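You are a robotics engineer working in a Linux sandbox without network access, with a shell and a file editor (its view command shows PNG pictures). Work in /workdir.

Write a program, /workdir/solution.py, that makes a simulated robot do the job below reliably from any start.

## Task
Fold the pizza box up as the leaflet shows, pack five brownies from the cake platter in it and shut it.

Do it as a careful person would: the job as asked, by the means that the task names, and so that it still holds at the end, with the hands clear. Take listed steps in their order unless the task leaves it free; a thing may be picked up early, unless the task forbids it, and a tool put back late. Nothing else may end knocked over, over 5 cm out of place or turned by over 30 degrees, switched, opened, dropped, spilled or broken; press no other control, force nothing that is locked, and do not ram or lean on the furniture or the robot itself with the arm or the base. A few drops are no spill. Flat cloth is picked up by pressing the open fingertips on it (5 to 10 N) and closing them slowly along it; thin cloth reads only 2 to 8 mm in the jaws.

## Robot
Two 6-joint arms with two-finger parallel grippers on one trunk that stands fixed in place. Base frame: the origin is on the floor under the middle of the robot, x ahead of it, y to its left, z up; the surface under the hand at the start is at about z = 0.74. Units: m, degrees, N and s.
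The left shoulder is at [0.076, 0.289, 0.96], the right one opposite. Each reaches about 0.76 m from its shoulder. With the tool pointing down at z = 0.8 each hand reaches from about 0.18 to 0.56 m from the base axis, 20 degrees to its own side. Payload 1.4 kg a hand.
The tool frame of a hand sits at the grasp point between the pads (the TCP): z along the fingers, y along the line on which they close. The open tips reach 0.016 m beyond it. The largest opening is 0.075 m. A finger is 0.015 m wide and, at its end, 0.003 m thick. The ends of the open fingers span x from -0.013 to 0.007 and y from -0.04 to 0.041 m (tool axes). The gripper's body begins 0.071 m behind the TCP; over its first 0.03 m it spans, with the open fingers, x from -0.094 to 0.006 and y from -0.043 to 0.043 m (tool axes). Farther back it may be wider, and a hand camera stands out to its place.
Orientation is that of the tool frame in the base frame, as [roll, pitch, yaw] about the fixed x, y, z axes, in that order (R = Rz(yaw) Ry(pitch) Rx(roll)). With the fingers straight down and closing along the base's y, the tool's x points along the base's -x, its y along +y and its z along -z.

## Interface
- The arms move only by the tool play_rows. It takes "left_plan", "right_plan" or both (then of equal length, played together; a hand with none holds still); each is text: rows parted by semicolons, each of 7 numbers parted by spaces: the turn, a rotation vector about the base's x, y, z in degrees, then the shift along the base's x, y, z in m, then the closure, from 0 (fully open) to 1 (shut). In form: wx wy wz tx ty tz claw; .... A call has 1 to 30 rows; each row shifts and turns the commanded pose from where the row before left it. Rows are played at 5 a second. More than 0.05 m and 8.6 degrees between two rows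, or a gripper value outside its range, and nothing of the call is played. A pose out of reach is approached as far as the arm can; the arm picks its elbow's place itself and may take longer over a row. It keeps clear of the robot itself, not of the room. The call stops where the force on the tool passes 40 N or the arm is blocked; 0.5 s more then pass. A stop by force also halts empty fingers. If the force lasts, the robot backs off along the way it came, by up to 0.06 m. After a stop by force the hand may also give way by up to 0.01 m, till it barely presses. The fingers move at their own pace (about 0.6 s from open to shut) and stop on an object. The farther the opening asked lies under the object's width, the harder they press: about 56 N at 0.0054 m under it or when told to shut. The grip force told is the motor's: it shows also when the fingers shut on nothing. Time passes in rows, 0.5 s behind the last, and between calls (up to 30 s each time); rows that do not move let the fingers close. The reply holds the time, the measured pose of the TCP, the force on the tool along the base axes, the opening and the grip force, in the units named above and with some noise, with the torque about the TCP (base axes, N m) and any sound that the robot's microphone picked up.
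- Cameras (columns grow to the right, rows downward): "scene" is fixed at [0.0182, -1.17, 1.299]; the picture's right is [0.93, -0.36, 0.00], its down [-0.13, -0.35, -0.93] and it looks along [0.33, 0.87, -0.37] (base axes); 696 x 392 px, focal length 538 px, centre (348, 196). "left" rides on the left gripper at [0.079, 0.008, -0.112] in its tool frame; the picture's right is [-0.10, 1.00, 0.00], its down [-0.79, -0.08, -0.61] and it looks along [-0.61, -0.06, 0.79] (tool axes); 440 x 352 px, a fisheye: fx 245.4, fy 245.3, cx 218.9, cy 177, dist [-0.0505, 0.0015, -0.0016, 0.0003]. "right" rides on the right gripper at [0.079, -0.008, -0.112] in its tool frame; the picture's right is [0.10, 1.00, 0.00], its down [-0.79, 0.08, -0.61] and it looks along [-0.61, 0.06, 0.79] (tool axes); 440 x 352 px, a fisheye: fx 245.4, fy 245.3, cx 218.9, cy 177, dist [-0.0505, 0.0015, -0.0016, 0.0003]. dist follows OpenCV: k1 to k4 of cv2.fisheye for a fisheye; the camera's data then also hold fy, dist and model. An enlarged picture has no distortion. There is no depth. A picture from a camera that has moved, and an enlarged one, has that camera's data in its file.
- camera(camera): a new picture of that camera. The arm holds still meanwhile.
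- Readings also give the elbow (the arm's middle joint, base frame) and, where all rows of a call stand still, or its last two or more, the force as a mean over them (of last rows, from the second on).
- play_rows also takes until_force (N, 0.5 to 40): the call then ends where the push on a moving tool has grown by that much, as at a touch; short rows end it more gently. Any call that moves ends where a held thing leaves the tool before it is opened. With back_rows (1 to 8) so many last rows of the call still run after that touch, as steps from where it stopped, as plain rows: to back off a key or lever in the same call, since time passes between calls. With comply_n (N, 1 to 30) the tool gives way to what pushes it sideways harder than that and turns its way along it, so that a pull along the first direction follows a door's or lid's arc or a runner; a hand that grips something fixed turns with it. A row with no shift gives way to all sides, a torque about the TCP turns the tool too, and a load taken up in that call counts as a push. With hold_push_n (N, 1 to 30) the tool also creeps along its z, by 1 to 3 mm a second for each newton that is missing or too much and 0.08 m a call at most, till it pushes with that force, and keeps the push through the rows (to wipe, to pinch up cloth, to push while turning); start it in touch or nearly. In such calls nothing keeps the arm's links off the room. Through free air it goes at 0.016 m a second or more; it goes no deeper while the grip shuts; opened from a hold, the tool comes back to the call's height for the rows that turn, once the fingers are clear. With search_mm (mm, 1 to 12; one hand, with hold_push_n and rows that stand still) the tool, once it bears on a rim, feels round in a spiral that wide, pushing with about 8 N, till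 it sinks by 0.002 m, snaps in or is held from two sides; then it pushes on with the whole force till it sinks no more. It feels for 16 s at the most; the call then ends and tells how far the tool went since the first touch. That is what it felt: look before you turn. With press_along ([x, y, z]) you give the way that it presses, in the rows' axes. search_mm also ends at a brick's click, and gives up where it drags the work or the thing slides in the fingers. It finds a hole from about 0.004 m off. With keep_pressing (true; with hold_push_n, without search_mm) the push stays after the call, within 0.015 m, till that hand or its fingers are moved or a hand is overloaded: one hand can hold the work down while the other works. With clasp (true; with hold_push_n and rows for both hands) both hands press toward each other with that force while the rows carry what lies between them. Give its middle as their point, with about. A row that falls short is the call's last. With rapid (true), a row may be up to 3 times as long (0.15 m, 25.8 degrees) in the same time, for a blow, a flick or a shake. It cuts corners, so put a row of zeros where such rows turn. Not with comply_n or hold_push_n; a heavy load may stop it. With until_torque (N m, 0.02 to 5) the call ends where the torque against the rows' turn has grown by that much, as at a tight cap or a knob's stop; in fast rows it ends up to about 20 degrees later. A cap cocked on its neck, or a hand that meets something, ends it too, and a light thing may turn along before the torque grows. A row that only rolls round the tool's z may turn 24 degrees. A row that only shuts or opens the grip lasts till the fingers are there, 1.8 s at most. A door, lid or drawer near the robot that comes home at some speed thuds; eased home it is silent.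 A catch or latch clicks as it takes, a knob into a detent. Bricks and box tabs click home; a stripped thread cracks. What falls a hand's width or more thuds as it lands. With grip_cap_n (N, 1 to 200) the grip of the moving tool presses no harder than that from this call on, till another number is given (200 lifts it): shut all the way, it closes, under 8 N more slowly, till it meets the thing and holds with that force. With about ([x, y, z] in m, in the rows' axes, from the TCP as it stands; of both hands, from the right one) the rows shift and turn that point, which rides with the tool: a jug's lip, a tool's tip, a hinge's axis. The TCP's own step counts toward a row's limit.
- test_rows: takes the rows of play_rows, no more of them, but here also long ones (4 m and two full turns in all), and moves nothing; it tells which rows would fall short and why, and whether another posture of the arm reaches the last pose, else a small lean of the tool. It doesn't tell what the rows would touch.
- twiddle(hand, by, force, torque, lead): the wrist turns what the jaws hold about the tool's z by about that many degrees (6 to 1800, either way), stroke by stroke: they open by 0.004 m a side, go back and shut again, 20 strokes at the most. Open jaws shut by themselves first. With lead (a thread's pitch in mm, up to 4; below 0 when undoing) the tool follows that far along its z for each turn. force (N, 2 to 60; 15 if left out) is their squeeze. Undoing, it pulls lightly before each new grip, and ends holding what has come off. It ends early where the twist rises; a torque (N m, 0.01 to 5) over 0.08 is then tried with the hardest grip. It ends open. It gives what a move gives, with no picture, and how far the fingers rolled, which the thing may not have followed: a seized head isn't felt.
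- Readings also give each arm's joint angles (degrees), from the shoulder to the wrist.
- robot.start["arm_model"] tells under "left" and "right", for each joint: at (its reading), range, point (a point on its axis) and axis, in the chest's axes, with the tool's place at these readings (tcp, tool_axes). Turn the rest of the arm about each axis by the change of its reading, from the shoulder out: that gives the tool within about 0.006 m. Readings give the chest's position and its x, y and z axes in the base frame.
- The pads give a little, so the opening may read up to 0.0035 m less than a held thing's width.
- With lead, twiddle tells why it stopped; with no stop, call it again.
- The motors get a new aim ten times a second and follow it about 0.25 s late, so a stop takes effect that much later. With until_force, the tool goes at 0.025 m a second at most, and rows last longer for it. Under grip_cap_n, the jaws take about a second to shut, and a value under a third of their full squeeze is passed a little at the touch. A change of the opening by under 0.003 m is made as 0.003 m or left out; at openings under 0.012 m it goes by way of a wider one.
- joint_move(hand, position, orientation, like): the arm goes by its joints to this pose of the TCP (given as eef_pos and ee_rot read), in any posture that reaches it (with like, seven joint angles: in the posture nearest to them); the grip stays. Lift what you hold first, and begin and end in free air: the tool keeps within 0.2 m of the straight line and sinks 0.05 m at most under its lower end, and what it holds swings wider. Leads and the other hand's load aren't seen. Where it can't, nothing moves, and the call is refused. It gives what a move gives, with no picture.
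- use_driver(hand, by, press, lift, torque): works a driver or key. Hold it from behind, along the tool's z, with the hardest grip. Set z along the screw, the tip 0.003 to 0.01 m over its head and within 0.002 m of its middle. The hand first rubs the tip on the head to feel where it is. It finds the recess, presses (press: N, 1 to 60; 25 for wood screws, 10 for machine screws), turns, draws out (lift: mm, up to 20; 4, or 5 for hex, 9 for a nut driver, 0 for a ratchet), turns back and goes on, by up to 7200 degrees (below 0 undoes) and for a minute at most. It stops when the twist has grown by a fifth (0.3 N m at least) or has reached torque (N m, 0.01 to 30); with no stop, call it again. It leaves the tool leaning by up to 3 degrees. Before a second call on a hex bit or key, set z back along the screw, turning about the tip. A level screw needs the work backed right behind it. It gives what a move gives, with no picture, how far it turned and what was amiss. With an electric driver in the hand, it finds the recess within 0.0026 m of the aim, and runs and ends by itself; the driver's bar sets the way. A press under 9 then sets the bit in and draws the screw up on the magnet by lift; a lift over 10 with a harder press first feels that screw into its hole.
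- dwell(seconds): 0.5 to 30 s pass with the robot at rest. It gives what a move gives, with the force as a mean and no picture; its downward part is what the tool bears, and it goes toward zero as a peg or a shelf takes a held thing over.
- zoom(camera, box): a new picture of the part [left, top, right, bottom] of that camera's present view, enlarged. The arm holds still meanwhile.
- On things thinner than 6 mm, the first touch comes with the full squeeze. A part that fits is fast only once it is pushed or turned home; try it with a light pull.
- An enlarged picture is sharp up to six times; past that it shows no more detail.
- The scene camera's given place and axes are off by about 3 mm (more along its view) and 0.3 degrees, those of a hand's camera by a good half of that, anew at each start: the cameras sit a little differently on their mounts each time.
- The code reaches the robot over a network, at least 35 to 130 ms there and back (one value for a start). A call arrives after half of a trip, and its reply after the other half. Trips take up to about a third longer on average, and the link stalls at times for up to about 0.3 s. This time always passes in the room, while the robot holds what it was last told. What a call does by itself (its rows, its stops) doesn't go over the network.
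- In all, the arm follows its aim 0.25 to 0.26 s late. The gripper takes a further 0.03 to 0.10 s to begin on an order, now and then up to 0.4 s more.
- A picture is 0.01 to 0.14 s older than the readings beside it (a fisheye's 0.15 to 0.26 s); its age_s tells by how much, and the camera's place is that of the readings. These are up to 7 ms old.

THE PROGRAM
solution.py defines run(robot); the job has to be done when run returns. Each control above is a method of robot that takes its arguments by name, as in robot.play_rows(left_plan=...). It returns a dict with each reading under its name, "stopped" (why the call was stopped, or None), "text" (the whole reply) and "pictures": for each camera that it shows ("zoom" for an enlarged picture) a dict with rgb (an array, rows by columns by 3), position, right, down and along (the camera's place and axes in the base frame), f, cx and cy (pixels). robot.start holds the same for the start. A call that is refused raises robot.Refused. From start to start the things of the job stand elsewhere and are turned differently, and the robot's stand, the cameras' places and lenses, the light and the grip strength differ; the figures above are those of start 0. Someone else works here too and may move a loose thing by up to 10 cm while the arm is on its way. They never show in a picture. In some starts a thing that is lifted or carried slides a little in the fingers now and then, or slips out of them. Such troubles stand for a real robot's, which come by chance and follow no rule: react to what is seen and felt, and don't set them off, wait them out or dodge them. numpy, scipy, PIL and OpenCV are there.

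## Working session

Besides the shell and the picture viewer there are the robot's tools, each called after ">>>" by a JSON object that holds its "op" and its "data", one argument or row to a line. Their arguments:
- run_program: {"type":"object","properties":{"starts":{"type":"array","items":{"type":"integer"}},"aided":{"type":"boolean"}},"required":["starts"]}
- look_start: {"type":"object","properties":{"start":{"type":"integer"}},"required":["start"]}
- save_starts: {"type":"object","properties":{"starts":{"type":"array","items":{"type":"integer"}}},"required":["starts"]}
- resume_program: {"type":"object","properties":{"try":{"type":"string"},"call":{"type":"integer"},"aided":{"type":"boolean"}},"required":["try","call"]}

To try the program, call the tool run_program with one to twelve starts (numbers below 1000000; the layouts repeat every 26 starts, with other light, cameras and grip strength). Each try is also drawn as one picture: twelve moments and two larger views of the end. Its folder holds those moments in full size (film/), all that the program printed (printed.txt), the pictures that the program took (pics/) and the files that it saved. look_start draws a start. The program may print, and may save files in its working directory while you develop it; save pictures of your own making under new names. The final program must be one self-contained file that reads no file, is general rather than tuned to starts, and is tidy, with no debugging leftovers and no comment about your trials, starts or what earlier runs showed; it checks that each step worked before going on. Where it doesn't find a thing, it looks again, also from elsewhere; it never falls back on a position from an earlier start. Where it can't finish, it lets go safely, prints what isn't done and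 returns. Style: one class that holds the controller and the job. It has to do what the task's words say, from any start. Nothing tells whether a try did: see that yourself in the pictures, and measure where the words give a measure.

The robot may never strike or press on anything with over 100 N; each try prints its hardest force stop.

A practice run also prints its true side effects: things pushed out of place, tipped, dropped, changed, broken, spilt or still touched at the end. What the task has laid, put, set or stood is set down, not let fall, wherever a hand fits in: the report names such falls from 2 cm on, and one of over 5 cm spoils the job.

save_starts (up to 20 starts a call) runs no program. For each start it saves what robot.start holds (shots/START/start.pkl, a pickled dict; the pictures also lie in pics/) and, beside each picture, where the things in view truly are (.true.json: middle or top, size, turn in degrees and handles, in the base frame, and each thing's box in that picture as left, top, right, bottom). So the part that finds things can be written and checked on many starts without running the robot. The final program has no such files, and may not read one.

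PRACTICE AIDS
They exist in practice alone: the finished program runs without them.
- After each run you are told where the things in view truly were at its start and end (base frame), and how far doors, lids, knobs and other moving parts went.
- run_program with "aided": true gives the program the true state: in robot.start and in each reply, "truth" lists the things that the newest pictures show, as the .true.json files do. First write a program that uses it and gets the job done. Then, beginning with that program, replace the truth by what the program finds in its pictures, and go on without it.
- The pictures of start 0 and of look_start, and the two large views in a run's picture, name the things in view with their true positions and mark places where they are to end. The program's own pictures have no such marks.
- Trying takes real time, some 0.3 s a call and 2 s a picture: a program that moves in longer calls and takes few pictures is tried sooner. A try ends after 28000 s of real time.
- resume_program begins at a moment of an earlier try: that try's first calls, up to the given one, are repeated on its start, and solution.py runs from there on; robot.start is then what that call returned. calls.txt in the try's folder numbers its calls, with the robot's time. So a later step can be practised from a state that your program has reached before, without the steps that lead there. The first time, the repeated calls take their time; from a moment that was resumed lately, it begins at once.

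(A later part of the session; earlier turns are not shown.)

```bash
cd /workdir && cat src/c_move.py src/d_job.py
```

```text
    def snap(self, hand):
        return self.robot.camera(camera=hand)['pictures'][hand]

    def look(self, hand):
        """Find the box from where the hand is, or else from farther off."""
        side = 1 if hand == 'left' else -1
        for view in (None, (0.3, 0.1 * side, 0), (0.3, 0.25 * side, -40 * side), (0.3, -0.05 * side, -20 * side)):
            if view:
                self.let_go()
                self.glide(hand, Way(vec(*view[:2], TABLE + 0.23), attitude(view[2], -10), self.aim[hand].width, np.zeros(6)))
            picture = self.snap(hand)
            if self.observe(hand, picture):
                return picture
        raise GiveUp('the box is not to be seen')

    # ------------------------------------------------------------ what the arms can reach

    def way(self, point, tool, width, tip=TIP, force=NONE, at=None):
        """A waypoint, given in the box frame: the tool's point tip is there, and pushes with force (or at does)."""
        origin, axes = self.box_frame()
        tool = axes @ tool
        arm, force = np.broadcast_arrays(tool @ (tip if at is None else at), force @ axes.T)
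        return Way(origin + point @ axes.T - tool @ tip, tool, width, np.concatenate([force, np.cross(arm, force)], -1))

    def carried(self, way, place):
        """The waypoint as it would be if the box stood at this place (x, y, yaw)."""
        swing = spin((place[..., 2:] - self.state[BOX][2]) * Z)
        return Way(place * [1, 1, 0] + TABLE * Z + apply(swing, way.tcp - self.box_frame()[0]), swing @ way.tool, way.width,
                   np.concatenate([apply(swing, way.wrench[..., :3]), apply(swing, way.wrench[..., 3:])], -1))

    def motor_angles(self, hand, way):
        """The joints' readings at a waypoint, how far the command must lie beyond them, and the reach to spare."""
        errors = self.state[ARM[hand]]
        q, spare = inverse(self.root[hand] + errors[12:15], way.tcp, way.tool)
        jacobian, weight = forward(self.root[hand], q)[2:4]
        give = apply(undo(jacobian), way.wrench) / STIFFNESS
        strain = np.linalg.norm(apply(jacobian[..., :3, :], give), axis=-1)
        give = give * (MOST_STRAIN / np.maximum(strain, MOST_STRAIN))[..., None]
        return q - errors[:6] - errors[6:12] * weight + FLEX * give, give, np.minimum(spare - 0.004, 0.4 * (0.125 - strain))

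    def margin(self, hand, way):
        """How far a waypoint is within the arm's limits, in degrees of its joints or in mm."""
        q, give, spare = self.motor_angles(hand, way)
        tcp, tool = forward(self.root[hand], q + give)[:2]
        hull = tcp[..., None, :] + HULL @ undo(tool)
        ledge = (outside(hull, *LEDGE) - LEDGE_GAP - 0.012 * (np.abs(hull[..., 1]) > 0.22)).min(-1)
        joints = [np.minimum(a - JOINT_RANGE[:, 0], JOINT_RANGE[:, 1] - a).min(-1) for a in (q, q + give)]
        elbow = np.minimum(q, q + give)[..., 2] - ELBOW_BEND - np.radians(8)
        return np.minimum(1000 * np.minimum(spare, ledge), np.degrees(np.min([elbow, *joints], 0)))

    def occupied(self, hand, way, commanded=False):
        """The room that an arm takes up at a waypoint, as the robot reckons it."""
        q, give, _ = self.motor_angles(hand, way)
        tcp, tool, *_, forearm = forward(self.root[hand], q + give * commanded)
        halves = BULK[1] + np.asarray(way.width)[..., None, None] * np.outer(X, Y / 2)
        corners = (BULK[0][:, None] + halves[..., None, :] * CORNERS).reshape(*halves.shape[:-2], -1, 3)
        shares = np.linspace(0.4, 1, 4)
        return tcp, tool, halves, tcp[..., None, :] + corners @ undo(tool), np.c_[1 - shares, shares] @ forearm

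    @staticmethod
    def between(one, other):
        """The gap in mm between two arms, each as occupied gives it."""
        gaps = [np.linalg.norm(one[4][..., None, :] - other[4][..., None, :, :], axis=-1).min((-1, -2)) - 0.09]
        for (tcp, tool, halves, _, _), (*_, corners, forearm) in ((one, other), (other, one)):
            for points, radius in ((corners, 0), (forearm, 0.04)):
                local = (points - tcp[..., None, :]) @ tool
                gaps += [outside(local, middle, halves[..., k, None, :]).min(-1) - radius for k, middle in enumerate(BULK[0])]
        return 1000 * np.min(gaps, 0)

    def leeway(self, way, points):
        """The gap in mm between a hand at a waypoint and points that are given in the box frame."""
        origin, axes = self.box_frame()
        local = (origin + np.r_[points, [-Z]] @ axes.T - way.tcp[..., None, :]) @ way.tool
        body = np.minimum(outside(local, vec(-0.044, 0, -0.13), vec(0.05, 0.06, 0.07)),
                          outside(local, vec(0.05, 0, -0.125), vec(0.05, 0.02, 0.025)))
        local[..., 1] = np.abs(np.abs(local[..., 1]) - np.asarray(way.width)[..., None] / 2)
        normals, distances = finger_faces(0)
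        return 1000 * np.minimum((local @ normals.T - distances).max(-1), body).min(-1)

    # ------------------------------------------------------------ moving the arms

    def rebase(self, hand, width, stopped=False):
        """Take the arm's present pose as the start of its next move."""
        q = inverse(self.root[hand], *self.read_pose(hand))[0]
        beyond = self.lag[hand]
        if stopped:
            felt = np.r_[self.reading[hand + '_contact_force'], self.reading[hand + '_ft_torque']]
            beyond = -forward(self.root[hand], q)[2].T @ felt / STIFFNESS
        self.joints[hand], self.command[hand] = q, forward(self.root[hand], q + beyond)[:2]
        self.aim[hand] = Way(*self.true_pose(hand), width, np.zeros(6))

    def row_count(self, hand, way, step, by_joints):
        ends = sum(self.motor_angles(hand, stack([self.aim[hand], way]))[:2])
        tcp, tool = forward(self.root[hand], ends)[:2]
        swing = np.abs(ends[1] - ends[0]).max() / 0.23 if by_joints else np.linalg.norm(rotvec_of(tool[1] @ tool[0].T)) / 0.115
        return int(max(np.linalg.norm(tcp[1] - tcp[0]) / step, abs(way.width - self.aim[hand].width) / step, swing)) + 1

    def row(self, hand, way, share, by_joints):
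        """The row that goes on to this share of the leg to a waypoint. It allows for the joints' give and friction."""
        start = self.aim[hand]
        tcp, width, wrench = (start[k] + share * (way[k] - start[k]) for k in (0, 2, 3))
        if by_joints:
            first, last = sum(self.motor_angles(hand, stack([start, way]))[:2])
            q, give = first + (last - first) * (1 - np.cos(np.pi * share) + 2 * share) / 4, 0
        else:
            tool = spin(share * rotvec_of(way.tool @ start.tool.T)) @ start.tool
            q, give, _ = self.motor_angles(hand, Way(tcp, tool, width, wrench))
        self.lag[hand] = np.clip(self.lag[hand] + 3 * (q - self.joints[hand]), -FRICTION_LAG, FRICTION_LAG)
        (from_tcp, from_tool), (tcp, tool) = self.command[hand], forward(self.root[hand], q + give + self.lag[hand])[:2]
        self.joints[hand], self.command[hand] = q, (tcp, tool)
        return np.r_[np.degrees(rotvec_of(tool @ from_tool.T)), tcp - from_tcp, np.clip(1 - width / OPEN, 0, 1)]

    def move(self, plans, step=0.035, still=0, by_joints=False, **options):
        """Play each hand's waypoints, in step with the other's. Tells whether they were played to their end."""
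        rows, legs = [], []
        for leg in range(max(map(len, plans.values()))):
            ends = {hand: ways[min(leg, len(ways) - 1)] for hand, ways in plans.items()}
            count = max(self.row_count(hand, end, step, by_joints) for hand, end in ends.items())
            for share in np.arange(1, count + 1) / count:
                row = np.array([self.row(hand, end, share, by_joints) for hand, end in ends.items()])
                size = max(np.linalg.norm(row[:, :3], axis=1).max() / 8.5, np.linalg.norm(row[:, 3:6], axis=1).max() / 0.049)
                parts = int(size / (3 if by_joints else 1)) + 1
                rows += [row / ([parts] * 6 + [1])] * parts
                legs += [leg] * parts
            self.aim.update(ends)
        rows = np.array(rows + [rows[-1] * ([0] * 6 + [1])] * still)
        if still:                                          # the fingers answer sooner than the arm
            rows[1:, :, 6] = rows[:-1, :, 6].copy()
        for first in range(0, len(rows), 30):
            texts = {hand + '_plan': ';'.join(' '.join('%.5f' % value for value in row) for row in rows[first:first + 30, number])
                     for number, hand in enumerate(plans)}
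            self.reading = self.robot.play_rows(**texts, **options, **({'rapid': True} if by_joints else {}))
            if self.reading['stopped'] or 'out of reach' in self.reading['text']:
                self.recover(plans)
                slipped = re.search(r'row (\d+).*held thing left', self.reading['stopped'] or '')
                leg = legs[min(first + int(slipped.group(1)), len(legs)) - 1] if slipped else None
                return bool(slipped) and self.move({hand: ways[min(leg, len(ways) - 1):] for hand, ways in plans.items()},
                                                   step, still, by_joints, **options)
        return True

    def recover(self, moved):
        """After a call that fell short, go on from where the arms are, and press on the box again."""
        told = self.reading
        for hand in HANDS:
            held = self.aim[hand]
            if hand in moved or told['stopped']:
                self.rebase(hand, held.width, stopped=True)
                brace = self.bracing.pop(hand, None)
                if brace is not None:
                    self.move({hand: [held._replace(tcp=self.aim[hand].tcp)]})
                    self.bracing[hand] = brace
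        self.reading = {**self.reading, 'stopped': told['stopped']}

    def settle(self, plans, tolerance=0.002, **options):
        """Move through free air, and correct the last pose till it is met. Tells whether it nearly is."""
        self.move(plans, still=1, **options)
        for attempt in range(3):
            for hand, ways in plans.items():
                self.rebase(hand, ways[-1].width)
            miss = max(np.linalg.norm(self.aim[hand].tcp - ways[-1].tcp) for hand, ways in plans.items())
            if miss < tolerance or attempt == 2:
                return miss < max(tolerance, 0.005)
            self.move({hand: ways[-1:] for hand, ways in plans.items()}, still=1)

    def glide(self, hand, way, tolerance=0.02, **others):
        """Travel to a waypoint in free air, over the top of the box; the other hand travels along or makes room."""
        other, start = OTHER[hand], self.aim[hand]
        if not others and other not in self.bracing:
            path = stack([end._replace(tcp=tcp) for end in (start, way) for tcp in np.linspace(start.tcp, way.tcp, 6)[2:]])
            if self.between(self.occupied(hand, path), self.occupied(other, self.aim[other])).min() < 15:
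                self.park(other)
        return self.settle({name: self.over_the_box(name, end) for name, end in {hand: way, **others}.items()},
                           tolerance, step=0.06, by_joints=True)

    def over_the_box(self, hand, way):
        height = TABLE + max(0.045 + self.rim()[:, 2].max(), 0.075)
        return [lifted(end, max(height - end.tcp[2], 0)) for end in (self.aim[hand], way) if end.tcp[2] < height - 0.01] + [way]

    def park(self, hand):
        spot = Way(vec(0.3, 0.45 if hand == 'left' else -0.45, TABLE + 0.24), attitude(), OPEN, np.zeros(6))
        if np.linalg.norm(self.aim[hand].tcp - spot.tcp) > 0.03:
            self.settle({hand: self.over_the_box(hand, spot)}, 0.03, step=0.06, by_joints=True)

    # ------------------------------------------------------------ laying the box ready for a step

    def survey(self):
        """Find the blank, and calibrate both arms on it from several sides."""
        for hand in HANDS:
            self.reset(BOX, self.search(hand, self.reading['pictures'][hand]), vec(0.03, 0.03, 0.1))
        for hand, side in zip(HANDS, (1, -1)):
            self.park(OTHER[hand])
            middle = self.state[BOX][1] - 0.09
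            for x, y, height, yaw, pitch in ((0.3, 0.05, 0.24, 0, -15), (0.33, 0.17, 0.16, -80, 0), (0.36, 0.05, 0.1, 35, 5)):
                self.glide(hand, Way(vec(x, np.clip(middle * side + y, -0.03, 0.35) * side, TABLE + height),
                                     attitude(yaw * side, pitch), OPEN, np.zeros(6)))
                self.learn_fingertips(hand, self.look(hand))
        self.nearest = self.state[BOX][0] - 0.06       # the table is known only where the blank has lain

    def rim(self, hinge=None, angle=None):
        """Points on the edges of all panels, in the box frame; a hinge may be supposed to stand at another angle."""
        folds = self.state[FOLDS].copy()
        if hinge:
            folds[HINGES.index(hinge)] = np.radians(angle)
        turns, shifts = fold_blank(folds)
        return apply(turns[RIM_PANEL], RIM_POINT) + shifts[RIM_PANEL]

    def obstacles(self, hinge=None):
        """Points on the raised panels that stay where they are, and points that the hinge's panels pass through."""
        moved = MOVED_BY[RIM_PANEL, HINGES.index(hinge)] if hinge else np.zeros(len(RIM_PANEL), bool)
        fixed = self.rim()[~moved]
        swept = [self.rim(hinge, angle)[moved][::3] for angle in range(15, 170, 15) if hinge and hinge != 'front wall']
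        return fixed[fixed[:, 2] > 0.008][::2], np.concatenate([np.zeros((0, 3))] + swept)

    def brace_way(self, brace, force=NONE):
        return self.way(brace.spot, brace.tool, 0, force=force - brace.press * Z)

    def braces(self, hand, spots, press, obstacles):
        """The ways in which a hand can press on one of the spots without touching the obstacles, and their costs."""
        side = 1 if hand == 'right' else -1
        x, y, yaw, pitch, roll = np.array([(*spot, yaw, *tilt) for spot, yaw, tilt in product(
            spots, (0, 45, -45, 90, -90), ((0, 0), (18, 0), (0, 18), (18, 18), (32, 10), (0, 30)))]).T
        found = Brace(np.c_[x, y, np.full(len(x), CARD)], turn(Y, -pitch) @ turn(X, side * roll) @ attitude(side * yaw), press)
        gap = self.leeway(self.brace_way(found), obstacles)
        fits = gap >= min(gap.max(), 6)
        cost = 0.015 * np.abs(yaw) + 0.08 * np.hypot(pitch, roll) + 0.3 * np.maximum(14 - gap, 0)
        return Brace(found.spot[fits], found.tool[fits], press), cost[fits]

    def room(self, places):
        """How many mm the box would have to spare at these places, toward the platter and the table's edge."""
        rim = self.rim()[::2]
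        far = (rim[:, 0] * np.cos(places[:, 2:]) - rim[:, 1] * np.sin(places[:, 2:]) - 0.008 * (rim[:, 2] > 0.012)).max(1)
        return 1000 * np.minimum(self.platter_edge - far - places[:, 0], places[:, 0] - self.nearest + 0.01)

    def plan(self, choices, places, effort, spots, press, hinge):
        """The best of the places, the choices and the other hand's braces, and the least margin that goes with them."""
        def worth(margin):
            return np.minimum(np.minimum(margin, 14), 3 * margin)

        fixed, swept = self.obstacles(hinge)
        room, holders, best = self.room(places), {}, (-np.inf,)
        for choice in choices:
            phases, other = choice.phases(), OTHER[choice.hand]
            ways = stack(phases[0][:1] + [way for phase in phases[1:] for way in phase[::-5][::-1]])
            there = self.carried(ways, places[:, None])
            fingers = there.tcp + TIP[2] * there.tool[..., 2] + (ways.width[:, None] / 2 + 0.005) * np.abs(there.tool[..., 1])
            platter = 1000 * (self.platter_edge - fingers[..., 0] + 0.5 * np.maximum(fingers[..., 2] - TABLE - 0.03, 0))
            margin = np.minimum(self.margin(choice.hand, there), platter).min(1)
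            margin = np.minimum(np.minimum(margin, room), self.leeway(ways, fixed).min() + 3)
            cost = effort + choice.cost
            if (worth(margin) - cost).max() <= best[0] + (4 if press else 0):
                continue
            brace = None
            if press:
                if other not in holders:
                    options, costs = self.braces(other, spots, press, np.r_[fixed, swept])
                    holders[other] = options, costs, self.margin(other, self.carried(self.brace_way(options), places[:, None]))
                options, costs, reach = holders[other]
                likely = places[np.argmax(worth(np.minimum(margin, reach.max(1))) - cost)]
                worker = self.occupied(choice.hand, self.carried(Way(*(part[:, None] for part in ways)), likely), True)
                holder = self.carried(self.brace_way(options), likely)
                gap = np.min([*self.between(worker, self.occupied(other, holder)),
                              *self.between(worker, self.occupied(other, holder, True)),
                              *self.between([part[[0, -1]] for part in worker], self.occupied(other, lifted(holder, 0.09)))], 0)
                origin, axes = self.box_frame()
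                twist = np.abs(np.cross(ways.tcp[:, None] - origin - options.spot @ axes.T, ways.wrench[:, None, :3])[..., 2]).max(0)
                if other in self.bracing:
                    held = self.bracing[other]
                    costs = costs + 3 * np.any((options.spot != held.spot) | np.any(options.tool != held.tool, -1), -1)
                margin, cost = np.minimum(np.minimum(margin[:, None], reach), gap - 4), cost[:, None] + costs + 4 * twist
            index = np.unravel_index(np.argmax(worth(margin) - cost), margin.shape)
            if press:
                brace = Brace(options.spot[index[1]], options.tool[index[1]], press)
            best = max(best, (worth(margin[index]) - cost[index], margin[index], index[0], choice, brace), key=lambda entry: entry[0])
        return best[1:]

    def arrange(self, choices, spots=(), press=0, hinge=None, elsewhere=False):
        """Pick one of the choices, slide the box to where that is in reach, and bring the hands to their posts."""
        for attempt in range(4):
            here = self.state[BOX].copy()
            places = np.array([here, *product(np.arange(self.platter_edge - 0.11, self.nearest, -0.012),
                                              (0, 0.05, 0.1, 0.15), np.radians([0, -6, 6]))])[:None if attempt < 3 else 1]
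            away = np.abs(places - here)
            effort = (away @ [30, 10, 0] + np.abs(places - [0, 0.08, 0]) @ [0, 10, 12] + 7) * np.any(away, 1)
            effort += 40 * (away[:, 0] < 0.012) * (elsewhere and attempt == 0)
            margin, index, choice, brace = self.plan(choices, places[:1], effort[:1], spots, press, hinge)
            if margin < (3 if attempt else 9) or effort[0]:
                margin, index, choice, brace = self.plan(choices, places, effort, spots, press, hinge)
            if index == 0:
                break
            self.slide_box(places[index])
        if margin < -8:
            raise GiveUp('there is no place on the table where the box can be worked on')
        other = OTHER[choice.hand]
        if not (brace and other in self.bracing and all(map(np.array_equal, brace, self.bracing[other]))):
            self.let_go()
        self.glide(choice.hand, choice.phases()[0][0])
        if brace and not self.bracing:
            self.brace(other, brace)
        self.look(choice.hand)
        return choice

    def brace(self, hand, brace):
        """Bring the shut fingers down on the box and press."""
        way = self.brace_way(brace)
        if self.settle({hand: self.over_the_box(hand, lifted(way, 0.02))}, 0.006, step=0.06, by_joints=True):
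            self.move({hand: [lifted(way, height) for height in (0.012, 0.006, 0)]
                       + [way._replace(wrench=share * way.wrench) for share in (0.15, 0.35, 0.65, 1)]})
            self.bracing[hand] = brace

    def let_go(self):
        """Lift the hand that holds the box down, if one does."""
        for hand in list(self.bracing):
            del self.bracing[hand]
            way = self.aim[hand]._replace(tcp=self.true_pose(hand, loaded=True)[0])
            self.settle({hand: [self.aim[hand]._replace(wrench=0.4 * way.wrench), lifted(way, 0.006), lifted(way, 0.1)]}, 0.03)
            self.disturb(0.002, 0.5)

    def push(self, hand, ways, **options):
        """Move a hand against the box, while the hand that holds it down pushes back."""
        plans, other = {hand: ways}, OTHER[hand]
        if other in self.bracing:
            held, forces = self.aim[other], stack(ways).wrench[:, :3] * [-0.6, -0.6, 0] - self.bracing[other].press * Z
            plans[other] = [held._replace(wrench=np.r_[force, np.cross(held.tool @ TIP, force)]) for force in forces]
        return self.move(plans, **options)

    def slide_box(self, place):
        """Slide the box to a place (x, y, yaw) with a finger of each hand on it."""
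        self.let_go()
        start, braces = self.state[BOX].copy(), {}
        for hand, rows in (('left', (0.13, 0.04) if self.angle('wall top') < 4 else (0.04, 0)), ('right', (-0.24, -0.19))):
            options, costs = self.braces(hand, list(product((0, -0.04, 0.04), rows)), 12, self.obstacles()[0])
            margins = self.margin(hand, self.carried(self.brace_way(options), np.array([[start], [place]]))).min(0)
            best = np.argmax(np.minimum(margins, 14) - costs + 20 * np.abs(options.spot[:, 1] + 0.09))
            braces[hand] = Brace(options.spot[best], options.tool[best], 9)

        def touch(hand, height=0.0, force=NONE):
            return self.way(braces[hand].spot + height * Z, braces[hand].tool, 0, force=force)

        def touching():
            return {hand: brace._replace(spot=self.in_box(hand, TIP)[0] * [1, 1, 0] + CARD * Z) for hand, brace in braces.items()}

        self.glide('left', touch('left', 0.025), 0.008, right=touch('right', 0.025))
        self.move({hand: [touch(hand, *step) for step in ((0.014,), (0.007,), (0,), (0, -4 * Z), (0, -9 * Z))] for hand in HANDS})
        braces = touching()
        count = int(np.linalg.norm((place - start) * [1, 1, 0.25]) / 0.015) + 2
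        plans, pulls = {hand: [] for hand in HANDS}, {}
        for share in np.arange(1, count + 1) / count:
            self.state[BOX] = start + share * (place - start)
            for hand in HANDS:
                heading = np.r_[(place - start)[:2], 0] @ self.box_frame()[1] + (place - start)[2] * np.cross(Z, braces[hand].spot)
                pulls[hand] = 5 * heading / (np.linalg.norm(heading) + 0.002)
                plans[hand].append(self.brace_way(braces[hand], pulls[hand]))
        self.move(plans, still=1)
        for _ in range(2):
            short = {hand: braces[hand].spot - brace.spot for hand, brace in touching().items()}
            if max(map(np.linalg.norm, short.values())) > 0.004:
                pulls = {hand: pulls[hand] + 200 * short[hand] for hand in HANDS}
                self.move({hand: [self.brace_way(braces[hand], pulls[hand])] for hand in HANDS}, still=1)
        braces = touching()
        self.settle({hand: [touch(hand, force=-6 * Z), touch(hand, 0.005), touch(hand, 0.11)._replace(width=OPEN)]
                     for hand in HANDS}, 0.02)
        self.disturb(0.01, 3)
        for hand in HANDS:
            self.look(hand)
```

```bash
cd /workdir && cat src/e_two.py src/f_wall.py src/g_lid.py
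```

```text
    # ------------------------------------------------------------ folding a panel that lies on the table

    GRAB, LEAN, CRUSH, PINCH, TOP = 7, 6, 22, 13, 34

    @staticmethod
    def crease_line(hinge, along):
        """A point on a crease, the way across it to the panel's edge, and how far that is."""
        panel = PANELS[hinge]
        return (panel.hinge + along * np.abs(np.cross(panel.outward, Z)) + CARD / 2 * Z, panel.outward,
                ((panel.outline - panel.hinge) @ panel.outward).max() - 0.003 * (hinge == 'inner wall'))

    def pinch_phases(self, hinge, along, tool):
        """Waypoints to stand astride of a flat panel, to pinch it, to lean so that its edge lifts, and to let go."""
        origin, out, radius = self.crease_line(hinge, along)
        inset, outer = 0.0705 - radius, np.sign(tool[:, 1] @ out)

        def at(lean, width, press=0, shared=0, up=0.0, squeeze=0):
            inner_tip, outer_tip = (vec(-0.001, side * (width / 2 + 0.001), TIP[2]) for side in (-outer, outer))
            return self.way(origin - inset * out + (CARD / 2 + up) * Z, turn(np.cross(out, Z), lean) @ tool, width - squeeze,
                            inner_tip, -press * (Z + 0.15 * (lean > 0) * out), inner_tip + shared * (outer_tip - inner_tip))

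        return [[at(0, OPEN, up=0.085), at(-2.3, OPEN, up=0.012)],
                [at(-2.3, OPEN, up=up) for up in (0.008, 0.004, 0)] + [at(-2.3, OPEN, press, 0.3) for press in (4, 9, 14, 20)],
                [at(-2.3, OPEN, 20, 0.3, squeeze=0.0165)] * 4,
                [at(lean, 0.069, 20 - lean / 5, squeeze=0.02) for lean in np.linspace(0, self.TOP, 7)[1:]],
                [at(self.TOP, 0.072, 7), at(self.TOP, OPEN, 4), at(self.TOP, OPEN, up=0.005), at(15, OPEN, up=0.03), at(0, OPEN, up=0.085)]]

    def pinch(self, hand, phases):
        above, down, grip, lean, away = phases
        if self.settle({hand: above[1:]}, 0.0025) and self.move({hand: down}) and self.move({hand: grip}, grip_cap_n=self.PINCH):
            self.move({hand: lean}, step=0.05, grip_cap_n=self.PINCH)
        self.settle({hand: away}, 0.03, grip_cap_n=200)
        self.disturb(0.004, 1.5)

    def sweep_phases(self, hinge, along, tool, bend):
        """Waypoints for the outer finger: down beside a panel whose edge is off the table, over with it, and back."""
        origin, out, radius = self.crease_line(hinge, along)
        tool = turn(np.cross(Z, out), self.LEAN) @ tool
        tip = vec(-0.001, np.sign(tool[:, 1] @ out) * OPEN / 2, TIP[2])

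        def at(angle, push=0.0, off=0.0, up=0.0):
            radial, back = cos(angle) * out + sin(angle) * Z, sin(angle) * out - cos(angle) * Z
            overlap = np.interp(angle, (50, 85), (radius * sin(10), 0.012)) * (radial if angle > 84 else Z + sin(self.LEAN) * out)
            turning = np.interp(angle, (10, 60, 90, 130, 160), (2.5, 3.5, 5, 6, self.CRUSH if 'side' in hinge else 8))
            slant = np.interp(angle, (10, 50, 84, 100), (np.degrees(np.arcsin(2.5 / self.GRAB)), 50, 84, 90))
            return self.way(origin + radius * radial + CARD / 2 * sin(angle) * back - overlap + off * out + up * Z,
                            tool, OPEN, tip, -push * turning * (back + radial * cos(slant) / sin(slant)))

        rest = 0.6 * (bend - 15) - 10 * ('side' in hinge)
        return [[at(10, off=0.009, up=0.03), at(10, off=0.009, up=0.012)],
                [at(10, off=0.009), at(10), at(10, 0.5)] + [at(angle, 1) for angle in np.linspace(10, bend, 17)],
                [at(angle, 0.3) for angle in np.linspace(bend - 8, rest, 4)] + [at(rest, off=0.01), at(rest, off=0.01, up=0.07)]]

    def sweep(self, hand, hinge, phases):
        """Push a panel over. Tells how far it went, as the finger feels it."""
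        above, over, back = phases
        if self.settle({hand: above}, 0.003):
            self.stroke(hand, over)
        origin, out, _ = self.crease_line(hinge, 0)
        tool = self.in_box(hand, TIP)[1]
        felt = self.in_box(hand, TIP + np.sign(tool[:, 1] @ out) * self.width(hand) / 2 * Y)[0] - origin
        self.push(hand, back[:-1])
        self.settle({hand: back[-1:]}, 0.03)
        self.disturb(0.005, 2)
        return np.degrees(np.arctan2(felt[2] - CARD / 2, felt @ out)) % 360

    def stroke(self, hand, over):
        self.push(hand, over, still=4)

    def crease_phases(self, hinge, along, tool, bend):
        return self.pinch_phases(hinge, along, tool) + self.sweep_phases(hinge, along, tool, bend)

    def crease(self, hinge, span, spots, goal, bend):
        """Fold a panel over, far enough for it to spring back to goal."""
        for attempt in range(5):
            choices = [Choice(10 * abs(along), hand, partial(self.crease_phases, hinge, along, attitude(yaw), bend))
                       for along, hand, yaw in product(span, HANDS, (90, -90) if PANELS[hinge].outward[0] else (0, 180))]
            choice = self.arrange(choices, spots, 22, hinge, elsewhere=attempt == 2)
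            hand, flat = choice.hand, self.angle(hinge) < 45
            if flat:
                self.pinch(hand, choice.phases()[:5])
                self.expect(hinge, 10, 4)
                self.look(hand)
            felt = self.sweep(hand, hinge, choice.phases()[5:])
            self.say('felt', felt)
            if 'side' in hinge and flat and felt > 164:
                self.expect(hinge, 5, 4)
            else:
                self.expect(hinge, *((0.6 * (min(felt, 148) - 10), 5) if 'side' in hinge else (60, 20)))
            self.look(hand)
            if self.angle(hinge) > goal:
                return
        raise GiveUp('the %s does not stay up' % hinge)

    # ------------------------------------------------------------ the ears

    def behind(self, hinge, angle, spot, tool, off=0.0, push=0.0):
        """The waypoint at which the shut fingers touch the back of a panel, their tip by a spot of the flat blank."""
        folds, number = self.state[FOLDS].copy(), NAMES.index(hinge)
        folds[number - 1] = np.radians(angle)
        rotation, shift = (part[number] for part in fold_blank(folds))
        tip, back = rotation @ spot + shift, -rotation[:, 2]
        normals, distances = finger_faces(0)
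        edge = (RIM_POINT[RIM_PANEL == number] @ rotation.T + shift - tip) @ tool + TIP
        rates = normals @ (back @ tool)
        crossings = (edge @ normals.T - distances) / np.where(np.abs(rates) < 1e-6, 1e-6, rates)
        enter, leave = np.where(rates > -1e-6, crossings, -1).max(1), np.where(rates > -1e-6, 1, crossings).min(1)
        clear = max([np.abs(back @ tool) @ vec(0.008, 0.003, 0), *leave[leave > enter]])
        return self.way(tip + (clear + CARD / 2 + off) * back, tool, 0, force=-push * back)

    def nudge_phases(self, hinge, spot, tool, bend, rest):
        """Waypoints to come down behind a standing panel, to push it till it is bent so far, and to let it spring back."""
        start = self.angle(hinge)
        down = self.behind(hinge, start, spot, tool, 0.012)
        back = [self.behind(hinge, bend + share * (rest - bend), spot, tool, 0.008 * share) for share in (0.33, 0.67, 1)]
        return [[lifted(down, 0.075), lifted(down, 0.04)], [down],
                [self.behind(hinge, angle, spot, tool, push=1.5 * (angle - start) / (bend - start))
                 for angle in np.linspace(start, bend, int(abs(bend - start) / 12) + 2)],
                back + [lifted(back[-1], 0.08)]]

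    def nudge(self, hand, hinge, spot, tools, bend, rest):
        """Push a standing panel over with the shut fingers, in the best of some (cost, orientation) pairs."""
        choices = [Choice(cost, hand, partial(self.nudge_phases, hinge, spot, tool, bend, rest)) for cost, tool in tools]
        spots = list(product((0, -0.03), np.array([0.04, 0.07, 0.135]) * (-1 if hand == 'left' else 1)))
        above, down, over, back = self.arrange(choices, spots, 14, hinge if 'ear' in hinge else None).phases()
        if self.settle({hand: above[1:]}, 0.004) and self.move({hand: down}, step=0.02):
            self.move({hand: over}, still=2)
        self.settle({hand: back}, 0.03)
        self.disturb(0.003, 1)

    def fold_ear(self, ear, bend):
        """Fold an ear in, with the fingers turned to lie flat on it at the end."""
        panel = PANELS[ear]
        across, along = np.sign(panel.hinge[:2])
        hand = 'left' if along > 0 else 'right'
        tools = [(0.2 * pitch + 0.05 * (60 - yaw), turn(Y, -pitch) @ attitude(yaw * across * along))
                 for pitch, yaw in product((0, 15, 30), (60, 30, 0))]
        self.nudge(hand, ear, panel.hinge + 0.04 * panel.outward + 0.002 * across * X, tools, bend, 0.6 * (bend - 15) + 8)
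        self.expect(ear, 0.6 * (bend - 15), 12)
        self.expect(panel.parent, min(self.angle(panel.parent), 75), 4)
        self.look(hand)

    def straighten(self, side):
        """Push a side upright, from where it springs back less far than it stood."""
        across = np.sign(PANELS[side].hinge[0])
        tools = [(0.1 * pitch + 0.02 * abs(yaw), turn(Y, -pitch) @ attitude(yaw)) for pitch, yaw in product((0, 15, 30), (0, 45, -45, 90))]
        self.nudge('left', side, vec(across * 0.135, 0.07, 0), tools, 98, 80)
        self.expect(side, 83, 4)

    def fold_sides(self):
        for side, k in (('far', 1), ('near', -1)):
            self.crease(side + ' side', (0, 0.04, -0.04, 0.075, -0.075),
                        list(product((0.02 * k, -0.02 * k, -0.06 * k), (-0.085, -0.05, 0, 0.05, 0.085))), 72, 168)

    def fold_ears(self):
        for end, side in product(('back', 'front'), ('far', 'near')):
            self.fold_ear('%s %s ear' % (side, end), self.EAR)

    EAR = 155

    # ------------------------------------------------------------ the front wall

    def wall_way(self, finger, y, z, lean, width, push=0, lift=0, squeeze=0, beyond=0):
        """The tip of the outer (1) or inner (-1) finger is at y, z across the front wall. Lengths are in mm."""
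        return self.way(vec(-16, y, z) / 1000, turn(X, -lean) @ attitude(), (width - squeeze) / 1000,
                        TIP + vec(0, finger * width / 2, beyond) / 1000, vec(0, -push, lift))

    def hook_phases(self):
        """Waypoints to get under the inner wall, to grip it, to bend its own crease against the table, and to let go."""
        outer, crease = partial(self.wall_way, 1), partial(self.wall_way, 0, beyond=25)
        return [[outer(220, 60, 42, 40), outer(218, 10, 42, 40)],
                [outer(216, 2, 42, 40), outer(216, 2, 42, 40, 0, -2), outer(215, 2, 42, 40, 0, -2), outer(212, 2, 42, 40, 1, -1),
                 outer(198, 4, 42, 40, 2.5), outer(191, 28, 42, 40, 2, 0.5), outer(179, 49, 42, 30, 1.5, 1),
                 outer(170, 38, 42, 15, 1.5, 1), outer(169, 37, 42, 3, 1.5, 1, 3)],
                [crease(159, 5, 35, 0, 0, -4), crease(159, 4, 20, 0, 0, -11), crease(159, 4, -30, 0, 0, -11)],
                [crease(157, 15, -28, 0), crease(147, 38, -28, 0, 1, 1), crease(132, 50, -28, 0, 1.5, 1), crease(150, 33, 0, 0)],
                [crease(150, 35, 0, 30), crease(150, 90, 0, 30)]]

    def roll_phases(self):
        """Waypoints to raise the front wall, to bring the inner wall down over the ears, to squeeze it home and to let go."""
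        outer, inner = partial(self.wall_way, 1), partial(self.wall_way, -1)
        return [[outer(175, 70, 48, 75), outer(158, 10, 48, 75)],
                [outer(141, 12, 48, 75, 1, 1), outer(134, 27, 48, 75, 2.5, 2.8), outer(121, 37, 48, 75, 4, 2),
                 outer(106, 41, 48, 75, 5, 0.5)],
                [inner(69, 81, 48, 54, 5, 0), inner(64, 62, 34, 49, 3.8, -1.9), inner(68, 42, 20, 40, 3.8, -3)],
                [inner(76, 27, 6, 28, 4, -2), inner(85, 19, 0, 18, 4, -1)],
                [inner(93, 18, 0, 10, 4, -2, 10)],
                [inner(85, 18, 0, 27), inner(85, 100, 0, 27)]]

    def lift_inner_wall(self):
        choice = self.arrange([Choice(0, 'left', partial(self.pinch_phases, 'inner wall', -0.022, attitude()))])
        self.pinch('left', choice.phases())

    def roll_front_wall(self):
        self.arrange([Choice(0, 'left', partial(self.wall_phases))], list(product((0, -0.03), (-0.05, -0.07, -0.085))), 18, 'front wall')
        above, under, twist, rise, away = self.hook_phases()
        if self.settle({'left': above}, 0.002):
            self.move({'left': under[:7]}, step=0.012)
            self.move({'left': under[7:]}, step=0.012, still=2)
            for part in twist[:2], twist[2:], rise[:3], rise[3:]:
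                self.move({'left': part}, step=0.012)
        self.settle({'left': away}, 0.03)
        self.mark('hooked')
        if self.robot.ang['inner wall'] < 25:
            return
        self.roll()

    def roll(self):
        above, rise, over, down, home, away = self.roll_phases()
        if self.settle({'left': above}, 0.003):
            for part in (rise, *([w] for w in over + down)):
                self.move({'left': part}, step=0.008, still=1)
            self.move({'left': home}, still=4, grip_cap_n=200)
        self.settle({'left': away}, 0.03)

    def wall_phases(self):
        return self.hook_phases() + self.roll_phases()

    # ------------------------------------------------------------ the back wall and the lid

    # For a panel as the blank lies flat: a point of its crease, the jaws astride of it, and their leading edge there.
    ASTRIDE = {
        'far back ear': (vec(0.146, -0.098, 0), turn(Y, 90) @ attitude(90), vec(-0.027, 0, -0.012)),
        'near back ear': (vec(-0.146, -0.098, 0), turn(Y, -90) @ attitude(90), vec(-0.027, 0, -0.012)),
        'far wing': (vec(0.092, -0.298, 0), attitude(roll=90), vec(0.007, 0, 0.016)),
        'near wing': (vec(-0.092, -0.293, 0), turn(Z, -31) @ attitude(roll=90), vec(-0.01, 0, 0.016)),
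        'flap': (vec(-0.012, -0.3457, 0), turn(Z, -35) @ attitude(roll=90), vec(0.004, 0, 0.016)),
    }
    TILT = 38

    def posed(self, name, angles):
        """Rotation and shift that take a panel from the flat blank into the box frame, with some hinges at these angles."""
        folds = self.state[FOLDS].copy()
        folds[[HINGES.index(hinge) for hinge in angles]] = np.radians(list(angles.values()))
        return (part[NAMES.index(name)] for part in fold_blank(folds))

    def tilted(self, way, tilt):
        """The waypoint as it would be if the box were tipped on its front edge."""
        origin, axes = self.box_frame()
        pivot, swing = origin + 0.103 * axes[:, 1], turn(axes[:, 0], -tilt)
        return way._replace(tcp=pivot + swing @ (way.tcp - pivot) + 0.0001 * tilt * Z, tool=swing @ way.tool)

    def jaw_way(self, hinge, raised, twist, width, off=0.0, bent=None, pull=0):
        """The jaws are astride of a panel of the lid, which is twisted so far; off draws them away from it."""
        crease, tool, lead = self.ASTRIDE[hinge]
        rotation, shift = self.posed('lid', {'back wall': raised, 'lid': self.angle('lid') if bent is None else bent})
        swing = turn(np.cross(PANELS[hinge].outward, Z), twist)
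        return self.way(rotation @ (crease + 0.011 * swing @ PANELS[hinge].outward) + shift, rotation @ swing @ tool, width,
                        lead + off * Z, -pull * rotation[:, 1], lead)

    def vee_way(self, hinge, raised, slant, width, gap=0.0, off=0.0):
        """One finger is behind a panel's parent, gap away from it, and the other beyond the standing panel."""
        (crease, tool, lead), panel = self.ASTRIDE[hinge], PANELS[hinge]
        rotation, shift = self.posed(panel.parent, {'back wall': raised})
        return self.way(rotation @ (crease - 0.03 * panel.outward - (CARD / 2 + gap) * Z) + shift,
                        rotation @ turn(np.cross(panel.outward, Z), -slant) @ tool, width,
                        lead + vec(0, -np.sign(tool[2, 1]) * max(width, 0.006) / 2, off))

    def wall_grip_phases(self):
        """Waypoints to grip the front wall, to tip the box so that its lid is in the air, to hold it down and to let go."""
        grip = partial(self.wall_way, 0, 98)
        return [[grip(100, 0, 45), grip(65, 0, 45)], [grip(17, 0, 45)], [grip(17, 0, 0)],
                [self.tilted(grip(17, 0, 0), tilt) for tilt in np.linspace(0, self.TILT, 6)],
                [self.way(vec(-0.016, 0.098, 0.017), attitude(), 0, force=-14 * Z, at=TIP - 0.06 * Y)],
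                [grip(17, 0, 0), grip(17, 0, 40), grip(100, 0, 40)]]

    def raise_phases(self):
        """Waypoints to grip the flap of the tipped box, to follow it down, to raise the back wall and to let go."""
        hanging = [self.tilted(self.jaw_way('flap', -4, 10, width, off, -3), self.TILT)
                   for width, off in ((OPEN, 0.08), (OPEN, 0.05), (OPEN, 0), (0, 0))]
        return [hanging[:2], hanging[2:3], hanging[3:],
                [self.tilted(self.jaw_way('flap', 36 - 40 * share, 10 * share, 0, 0, -3 * share, 2 - 2 * share), self.TILT * share)
                 for share in np.linspace(1, 0, 6)],
                [self.jaw_way('flap', raised, twist, 0, 0, bent, 2)
                 for raised, bent, twist in ((50, 4, 0), (63, 6, -4), (76, 8, -8), (90, 12, -12))],
                [self.jaw_way('flap', raised, 0, 0, 0, bent) for raised, bent in ((76, 6), (60, 3), (45, 0))],
                [self.jaw_way('flap', 45, 0, OPEN, off, 0) for off in (0, 0.06)]]

    def twist_phases(self, hinge, raised, bend):
        """Waypoints to grip a panel of the raised lid, to twist it over and back to where it rests, and to let go."""
        rest, settled = self.angle('back wall'), 0.6 * bend - 4
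        return [[self.jaw_way(hinge, rest, 0, 0.06, off) for off in (0.08, 0.055)], [self.jaw_way(hinge, rest, 0, 0.06)],
                [self.jaw_way(hinge, rest, 0, 0)],
                [self.jaw_way(hinge, rest + (raised - rest) * min(2 * twist / bend, 1), twist, 0) for twist in np.linspace(0, bend, 9)],
                [self.jaw_way(hinge, raised + share * (rest - raised), bend + share * (settled - bend), 0) for share in (0.33, 0.67, 1)],
                [self.jaw_way(hinge, rest, settled, 0.025, off) for off in (0, 0.055)]]

    def squeeze_phases(self, hinge, raised):
        """Waypoints to come astride of a standing panel and its parent, to squeeze them flat and to let go."""
        rest, vee = self.angle('back wall'), partial(self.vee_way, hinge)
        slant, gap = (55, 0.006) if 'ear' in hinge else (5, 0.013)
        return [[vee(rest, slant, OPEN, gap, off) for off in (0.09, 0.065)], [vee(rest, slant, OPEN, gap)],
                [vee((rest + raised) / 2, (slant + 48) / 2, OPEN), vee(raised, 48, OPEN)],
                [vee(raised, *step) for step in ((46, 0.06), (38, 0.05), (22, 0.038), (8, 0.022), (0, 0.008))],
                [vee(raised, 0, 0)],
                [vee(raised, 0, 0.03), vee(raised, 0, OPEN), vee((rest + raised) / 2, 0, OPEN), vee(rest, 0, OPEN, gap),
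                 vee(rest, 0, OPEN, gap, 0.07)]]

    def carry_box(self, place):
        self.glide('left', self.wall_grip_phases()[0][0])
        self.look('left')
        above, down, grip, tip, hold, _ = self.wall_grip_phases()
        self.settle({'left': above[1:]}, 0.003)
        self.move({'left': down}, step=0.02)
        self.move({'left': grip}, still=2)
        self.move({'left': [lifted(tip[1], 0.006)]}, step=0.02)
        self.state[BOX] = place
        above, down, grip, tip, hold, _ = self.wall_grip_phases()
        self.settle({'left': [lifted(tip[1], 0.006)]}, 0.004, step=0.02)
        self.move({'left': tip[:1] + hold}, step=0.012)
        self.bracing['left'] = Brace(NONE, np.eye(3), 12)
        self.disturb(0.006, 2)

    def raise_lid(self):
        tip, hold = self.wall_grip_phases()[3:5]
        near, around, pinch, lower, rise, back, away = self.raise_phases()
        self.glide('right', near[0], 0.03)
        self.move({'left': tip}, step=0.02)
        self.settle({'right': near[1:] + around}, 0.005)
        self.move({'right': pinch}, still=2)
        self.move({'left': tip[::-1] + hold, 'right': lower}, step=0.015)
        self.move({'right': rise}, step=0.02, still=2)
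        self.move({'right': back}, step=0.025)
        self.settle({'right': away}, 0.03)
        self.disturb(0.006, 2)
        self.expect('back wall', 44, 6)
        self.expect('lid', 3, 5)
        self.expect('flap', 0, 3)

    def peer(self, way):
        self.settle({'right': self.over_the_box('right', way) if self.angle('back wall') < 10 else [way]}, 0.01, step=0.05, by_joints=True)
        self.observe('right', self.snap('right'))

    def twist(self, hinge, raised):
        self.peer(self.twist_phases(hinge, raised, 112)[0][0])
        near, around, grip, twist, back, away = self.twist_phases(hinge, raised, 112)
        self.settle({'right': near[1:] + around}, 0.004)
        self.move({'right': grip}, still=2)
        self.move({'right': twist}, step=0.02, still=1)
        self.move({'right': back + away}, step=0.02)
        self.expect(hinge, 62, 6)

    def squeeze(self, hinge, raised):
        self.peer(self.squeeze_phases(hinge, raised)[0][0])
        near, around, slant, close, flat, away = self.squeeze_phases(hinge, raised)
        self.settle({'right': near[1:] + around}, 0.004)
        self.move({'right': slant + close}, step=0.014)
        self.move({'right': flat}, still=3)
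        self.settle({'right': away}, 0.03, step=0.025)
        self.expect(hinge, 94, 6)
```

```bash
cd /workdir && cat dev/wrap.py dev/mk.sh dev/lg.sh && cat dev/fake.py | head -80; nproc; free -g
```

```text
# ---------------------------------------------------------------- DEV
import os, sys, pickle, glob, traceback
np.set_printoptions(precision=1, suppress=True, linewidth=220)
START = int(re.findall(r'start(\d+)', os.getcwd())[-1]) if 'start' in os.getcwd() else -1
def short(n): return {'front wall':'FW','wall top':'WT','inner wall':'IW','back wall':'BW','lid':'L','flap':'FL'}.get(n) or n[0]+''.join(w[0] for w in n.split()[1:]).upper()
def own(n): return n[10:].replace('left', 'far').replace('right', 'near').replace('lid wing', 'wing').replace('lid flap', 'flap')
class Spy:
    def __init__(s, robot):
        s.r, s.start, s.n, s.Refused = robot, robot.start, 0, robot.Refused
        s.ang, s.seen, s.box, s.br, s.t, s.tilt = {}, {}, None, [], 0, 0; s.take(robot.start)
    def take(s, r):
        s.t = r.get('time_s', s.t); T = r.get('truth') or []
        s.seen = {own(t['name']): t['now'] for t in T if 'now' in t}; s.ang.update(s.seen)
        for t in T:
            if t['name'] == 'pizza box': s.box = vec(*t['centre'][:2], (t['yaw'] + 360) % 360 - 180); s.tilt = t['tilt']
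        b = [t for t in T if t['name'] == 'brownie']
        if b: s.br = b
    def __getattr__(s, name):
        def f(**k):
            r = getattr(s.r, name)(**k); s.n += 1; s.take(r); s.last = r; return r
        return f
class Dev(PizzaBoxJob):
    SAVE = None
    def __init__(s, robot, resume=None):
        s.out = open('log.txt', 'w', buffering=1); s.snaps = {}; s.pics = []; s.told = {}
        super().__init__(Spy(robot))
        if resume:
            S = pickle.load(open(glob.glob('/workdir/runs/%s_start%d' % (resume, START))[0] + '/snaps.pkl', 'rb'))
            t = min(S, key=lambda t: abs(t - robot.start['time_s'])); d = pickle.loads(S[t]); s.robot.n = d.pop('n'); s.robot.ang = {**d.pop('ang'), **s.robot.ang}
            d['aim'] = {h: Way(*w) for h, w in d['aim'].items()}; d['bracing'] = {h: Brace(*w) for h, w in d.get('bracing', {}).items()}; s.__dict__.update(d); s.snaps[t] = S[t]; s.say('resumed at call', s.robot.n, 't', t, robot.start['time_s'])
    def say(s, *a): print(*a, file=s.out)
    def keep(s):
        d = {k: v for k, v in s.__dict__.items() if k not in ('robot', 'out', 'snaps', 'pics', 'told', 'hold', 'out_dir')}
        d['aim'] = {h: tuple(w) for h, w in s.aim.items()}; d['bracing'] = {h: tuple(w) for h, w in s.bracing.items()}
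        d['reading'] = {k: v for k, v in s.reading.items() if k != 'pictures'}
        s.snaps[s.robot.t] = pickle.dumps({**d, 'n': s.robot.n, 'ang': dict(s.robot.ang)})
    def where(s):
        fr = [f for f in traceback.extract_stack() if f.name not in ('move', 'where', 'observe', 'head', 'settle', 'glide', 'look', 'push', '<module>', 'run', 'main')]
        return '%s:%d' % (fr[-1].name[:9], fr[-1].lineno)
    def head(s):
        R = s.robot; ch = {n: v for n, v in R.seen.items() if abs(v - s.told.get(n, 0)) >= 1}; s.told.update(ch)
        b = '' if R.box is None else ' B%.0f,%.0f,%.1f%s' % (R.box[0] * 1e3, R.box[1] * 1e3, R.box[2], ' tilt%s' % R.tilt if R.tilt else '')
        if b == s.told.get('b'): b = ''
        else: s.told['b'] = b
        return '#%d t%.0f %s%s %s' % (R.n, R.t, s.where(), b, ' '.join('%s=%.0f' % (short(n), v) for n, v in ch.items()))
    def move(s, plans, *a, **k):
        ok = super().move(plans, *a, **k); o = ''
        for h in plans:
            p, T = s.in_box(h, TIP + (s.FINGER(h) if hasattr(s, 'FINGER') else 0)); F = np.array(s.reading[h + '_contact_force']) @ s.box_frame()[1]
            o += ' |%s %.0f,%.0f,%.0f w%.1f g%.0f F%.0f,%.0f,%.0f' % (h[0], *p * 1e3, s.width(h) * 1e3, s.reading[h + '_gripper_force'], *F)
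        x = [l for l in s.reading['text'].split('\n') if 'out of reach' in l or 'ound' in l[:8] or 'hear' in l or 'lick' in l]
        s.say(s.head() + o, (s.reading['stopped'] or '')[-110:], *[l[-150:] for l in x]); s.keep()
        return ok
    def rebase(s, *a, **k):
        super().rebase(*a, **k)
        if len(s.aim) == 2: s.keep()
    def observe(s, hand, picture):
        s.pics.append(dict(n=s.robot.n, hand=hand, pic=picture, state=s.state.copy(), spread=s.spread.copy(), reading={k: v for k, v in s.reading.items() if k not in ('pictures', 'truth')}, aim=dict(s.aim), sighted=set(s.sighted), ang=dict(s.robot.ang), box=s.robot.box))
        ok = super().observe(hand, picture); R = s.robot; e = s.state[BOX]
        A = ' '.join('%s~%.0f(%.0f)±%.0f' % (short(n), s.angle(n), R.ang.get(n, 0), s.doubt(n)) for n in HINGES if max(abs(s.angle(n)), abs(R.ang.get(n, 0))) > 1.5)
        s.say(s.head(), 'SEE', hand[0], 'ok' if ok else 'FAIL', '%.2f %d %s' % (s.match[0], s.match[1], 'anew' * s.match[2]), 'est %.0f,%.0f,%.1f' % (e[0] * 1e3, e[1] * 1e3, np.degrees(e[2])), A); s.keep()
        return ok
    def plan(s, choices, places, *a):
        import time; t = time.process_time(); m, i, c, b = r = super().plan(choices, places, *a); A = getattr(c.phases, 'args', ())[:4]
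        eul = lambda T: Rotation.from_matrix(T @ np.diag([-1., 1, -1])).as_euler('zxy', degrees=True).round()
        s.say('PLAN m%.0f place%s %s' % (m, (places[i] * [1e3, 1e3, 57.3]).round() if i else '-', c.hand[0]), *[eul(x) if np.ndim(x) == 2 else x for x in A], *((b.spot[:2] * 1e3, eul(b.tool)) if b else ()), 'cpu%.1f' % (time.process_time() - t)); return r
    def slide_box(s, place):
        s.say('SLIDE to %.0f,%.0f,%.0f' % (place[0] * 1e3, place[1] * 1e3, np.degrees(place[2]))); return super().slide_box(place)
    def survey(s):
        br = s.robot.br; super().survey(); br = br or s.robot.br
        if not hasattr(s, 'platter_edge'): s.platter_edge = np.mean([t['centre'][0] for t in br]) - 0.036 + s.state[BOX][0] - s.robot.box[0]
    def mark(s, tag):
        R = s.robot; m = 'MARK %s #%d t%.0f ' % (tag, R.n, R.t) + ' '.join('%s=%.0f' % (short(n), v) for n, v in R.ang.items() if abs(v) > 1.5); s.say(m); print(m); s.keep()
def main(robot, steps, resume=None, cls=None):
    j = (cls or Dev)(robot, resume)
    try: steps(j)
    except GiveUp as e: print('GIVEUP', e); j.say('GIVEUP', e)
    except Exception: print(traceback.format_exc()[-700:]); j.say(traceback.format_exc())
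    j.mark('end'); pickle.dump(j.snaps, open('snaps.pkl', 'wb')); pickle.dump([{**p, 'aim': {h: tuple(w) for h, w in p['aim'].items()}} for p in j.pics], open('pics.pkl', 'wb'))
#!/bin/bash
cd /workdir; cat src/[a-y]_*.py dev/wrap.py $1 > solution.py; cp solution.py /tmp/job.py; python3 -m py_compile solution.py && rm -rf __pycache__
#!/bin/bash
# lg.sh RUN START FROM TO [regex]: compact log
awk -v a=$3 -v b=$4 '/^#[0-9]+ /{n=substr($1,2)+0} n>=a&&n<=b' /workdir/runs/$1_start$2/log.txt | grep -E "${5:-.}" | sed -E 's/ g[0-9]{2} / /g; s/ g0 / /g; s/ w0.0//g; s/ w7[45]\.[0-9]//g; s/(left|right) hand out of reach.*(would meet the|joint) ([a-z0-9]+).*short by ([0-9.]+) m.*/OOR \3 \4/; s/ t[0-9]+ / /; s/:[0-9]+//; s/ cpu.*//; s/[a-zA-Z]+~-?[01]\(-?[012]\)±[0-9]+ ?//g; s/ +/ /g' | cut -c1-${W:-150}
# offline dry run: kinematics only, pictures are skipped.  fake.py START [RUN CALL]
import sys,os,pickle,glob,json,time,numpy as np
os.makedirs('/tmp/dry',exist_ok=True); os.chdir('/tmp/dry'); sys.path.insert(0,'/tmp')
import job as J
from scipy.spatial.transform import Rotation as R
class Fake:
    Refused=RuntimeError
    def __init__(s,n,run=None,call=None):
        s.start=pickle.load(open('/workdir/shots/%d/start.pkl'%(n%26),'rb')); s.t=0; J.START=n
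        s.start['truth']=json.load(open(glob.glob('/workdir/shots/%d/**/*scene*.true.json'%(n%26),recursive=True)[0]))['things']
        if run:
            S=pickle.load(open('/workdir/runs/%s_start%d/snaps.pkl'%(run,n),'rb'))
            s.t,d=min(((t,pickle.loads(v)) for t,v in S.items()),key=lambda p:abs(p[1]['n']-int(call)))
            s.start.update(d['reading']); s.start['time_s']=s.t; s.start['truth']=[]
        s.r=dict(s.start)
    def play_rows(s,left_plan=None,right_plan=None,rapid=False,**k):
        r=dict(s.r); r['text']=''; r['stopped']=None
        for h,p in(('left',left_plan),('right',right_plan)):
            if not p: continue
            rows=np.array([[float(v) for v in x.split()] for x in p.split(';')]); assert len(rows)<=30
            P=np.array(r[h+'_eef_pos']); M=R.from_euler('xyz',r[h+'_ee_rot'],degrees=True)
            for x in rows:
                assert np.linalg.norm(x[:3])<=8.6*(3 if rapid else 1) and np.linalg.norm(x[3:6])<=0.05*(3 if rapid else 1)
                P=P+x[3:6]; M=R.from_rotvec(np.radians(x[:3]))*M
            r[h+'_eef_pos']=P; r[h+'_ee_rot']=M.as_euler('xyz',degrees=True); r[h+'_grip_width']=0.075*(1-rows[-1,6]); n=len(rows)
        s.t+=n*0.2+0.6; r['time_s']=s.t; r.pop('truth',None); s.r=r; return r
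    def camera(s,camera): return {'pictures':{camera:s.start['pictures'][camera]}}
    def zoom(s,camera,box): return {'pictures':{'zoom':s.start['pictures'][camera]}}
    def dwell(s,seconds): return s.r
def obs(s,hand,picture):
    s.match=(1,0,False)
    for h in J.HINGES:
        if s.doubt(h)>8: s.expect(h,25 if h=="wall top" else 95 if h=="flap" else 90,2)
    return True
J.PizzaBoxJob.observe=obs; J.PizzaBoxJob.learn_fingertips=lambda *a:None
J.FRICTION_LAG[:]=0
_sw=J.PizzaBoxJob.sweep
J.PizzaBoxJob.sweep=lambda s,*a:(_sw(s,*a),146)[1]
if __name__=='__main__':
    t=time.process_time(); J.run(Fake(int(sys.argv[1]),*sys.argv[2:])); print('cpu',time.process_time()-t)
2
               total        used        free      shared  buff/cache   available
Mem:               3           0           3           0           0           3
Swap:              0           0           0
```

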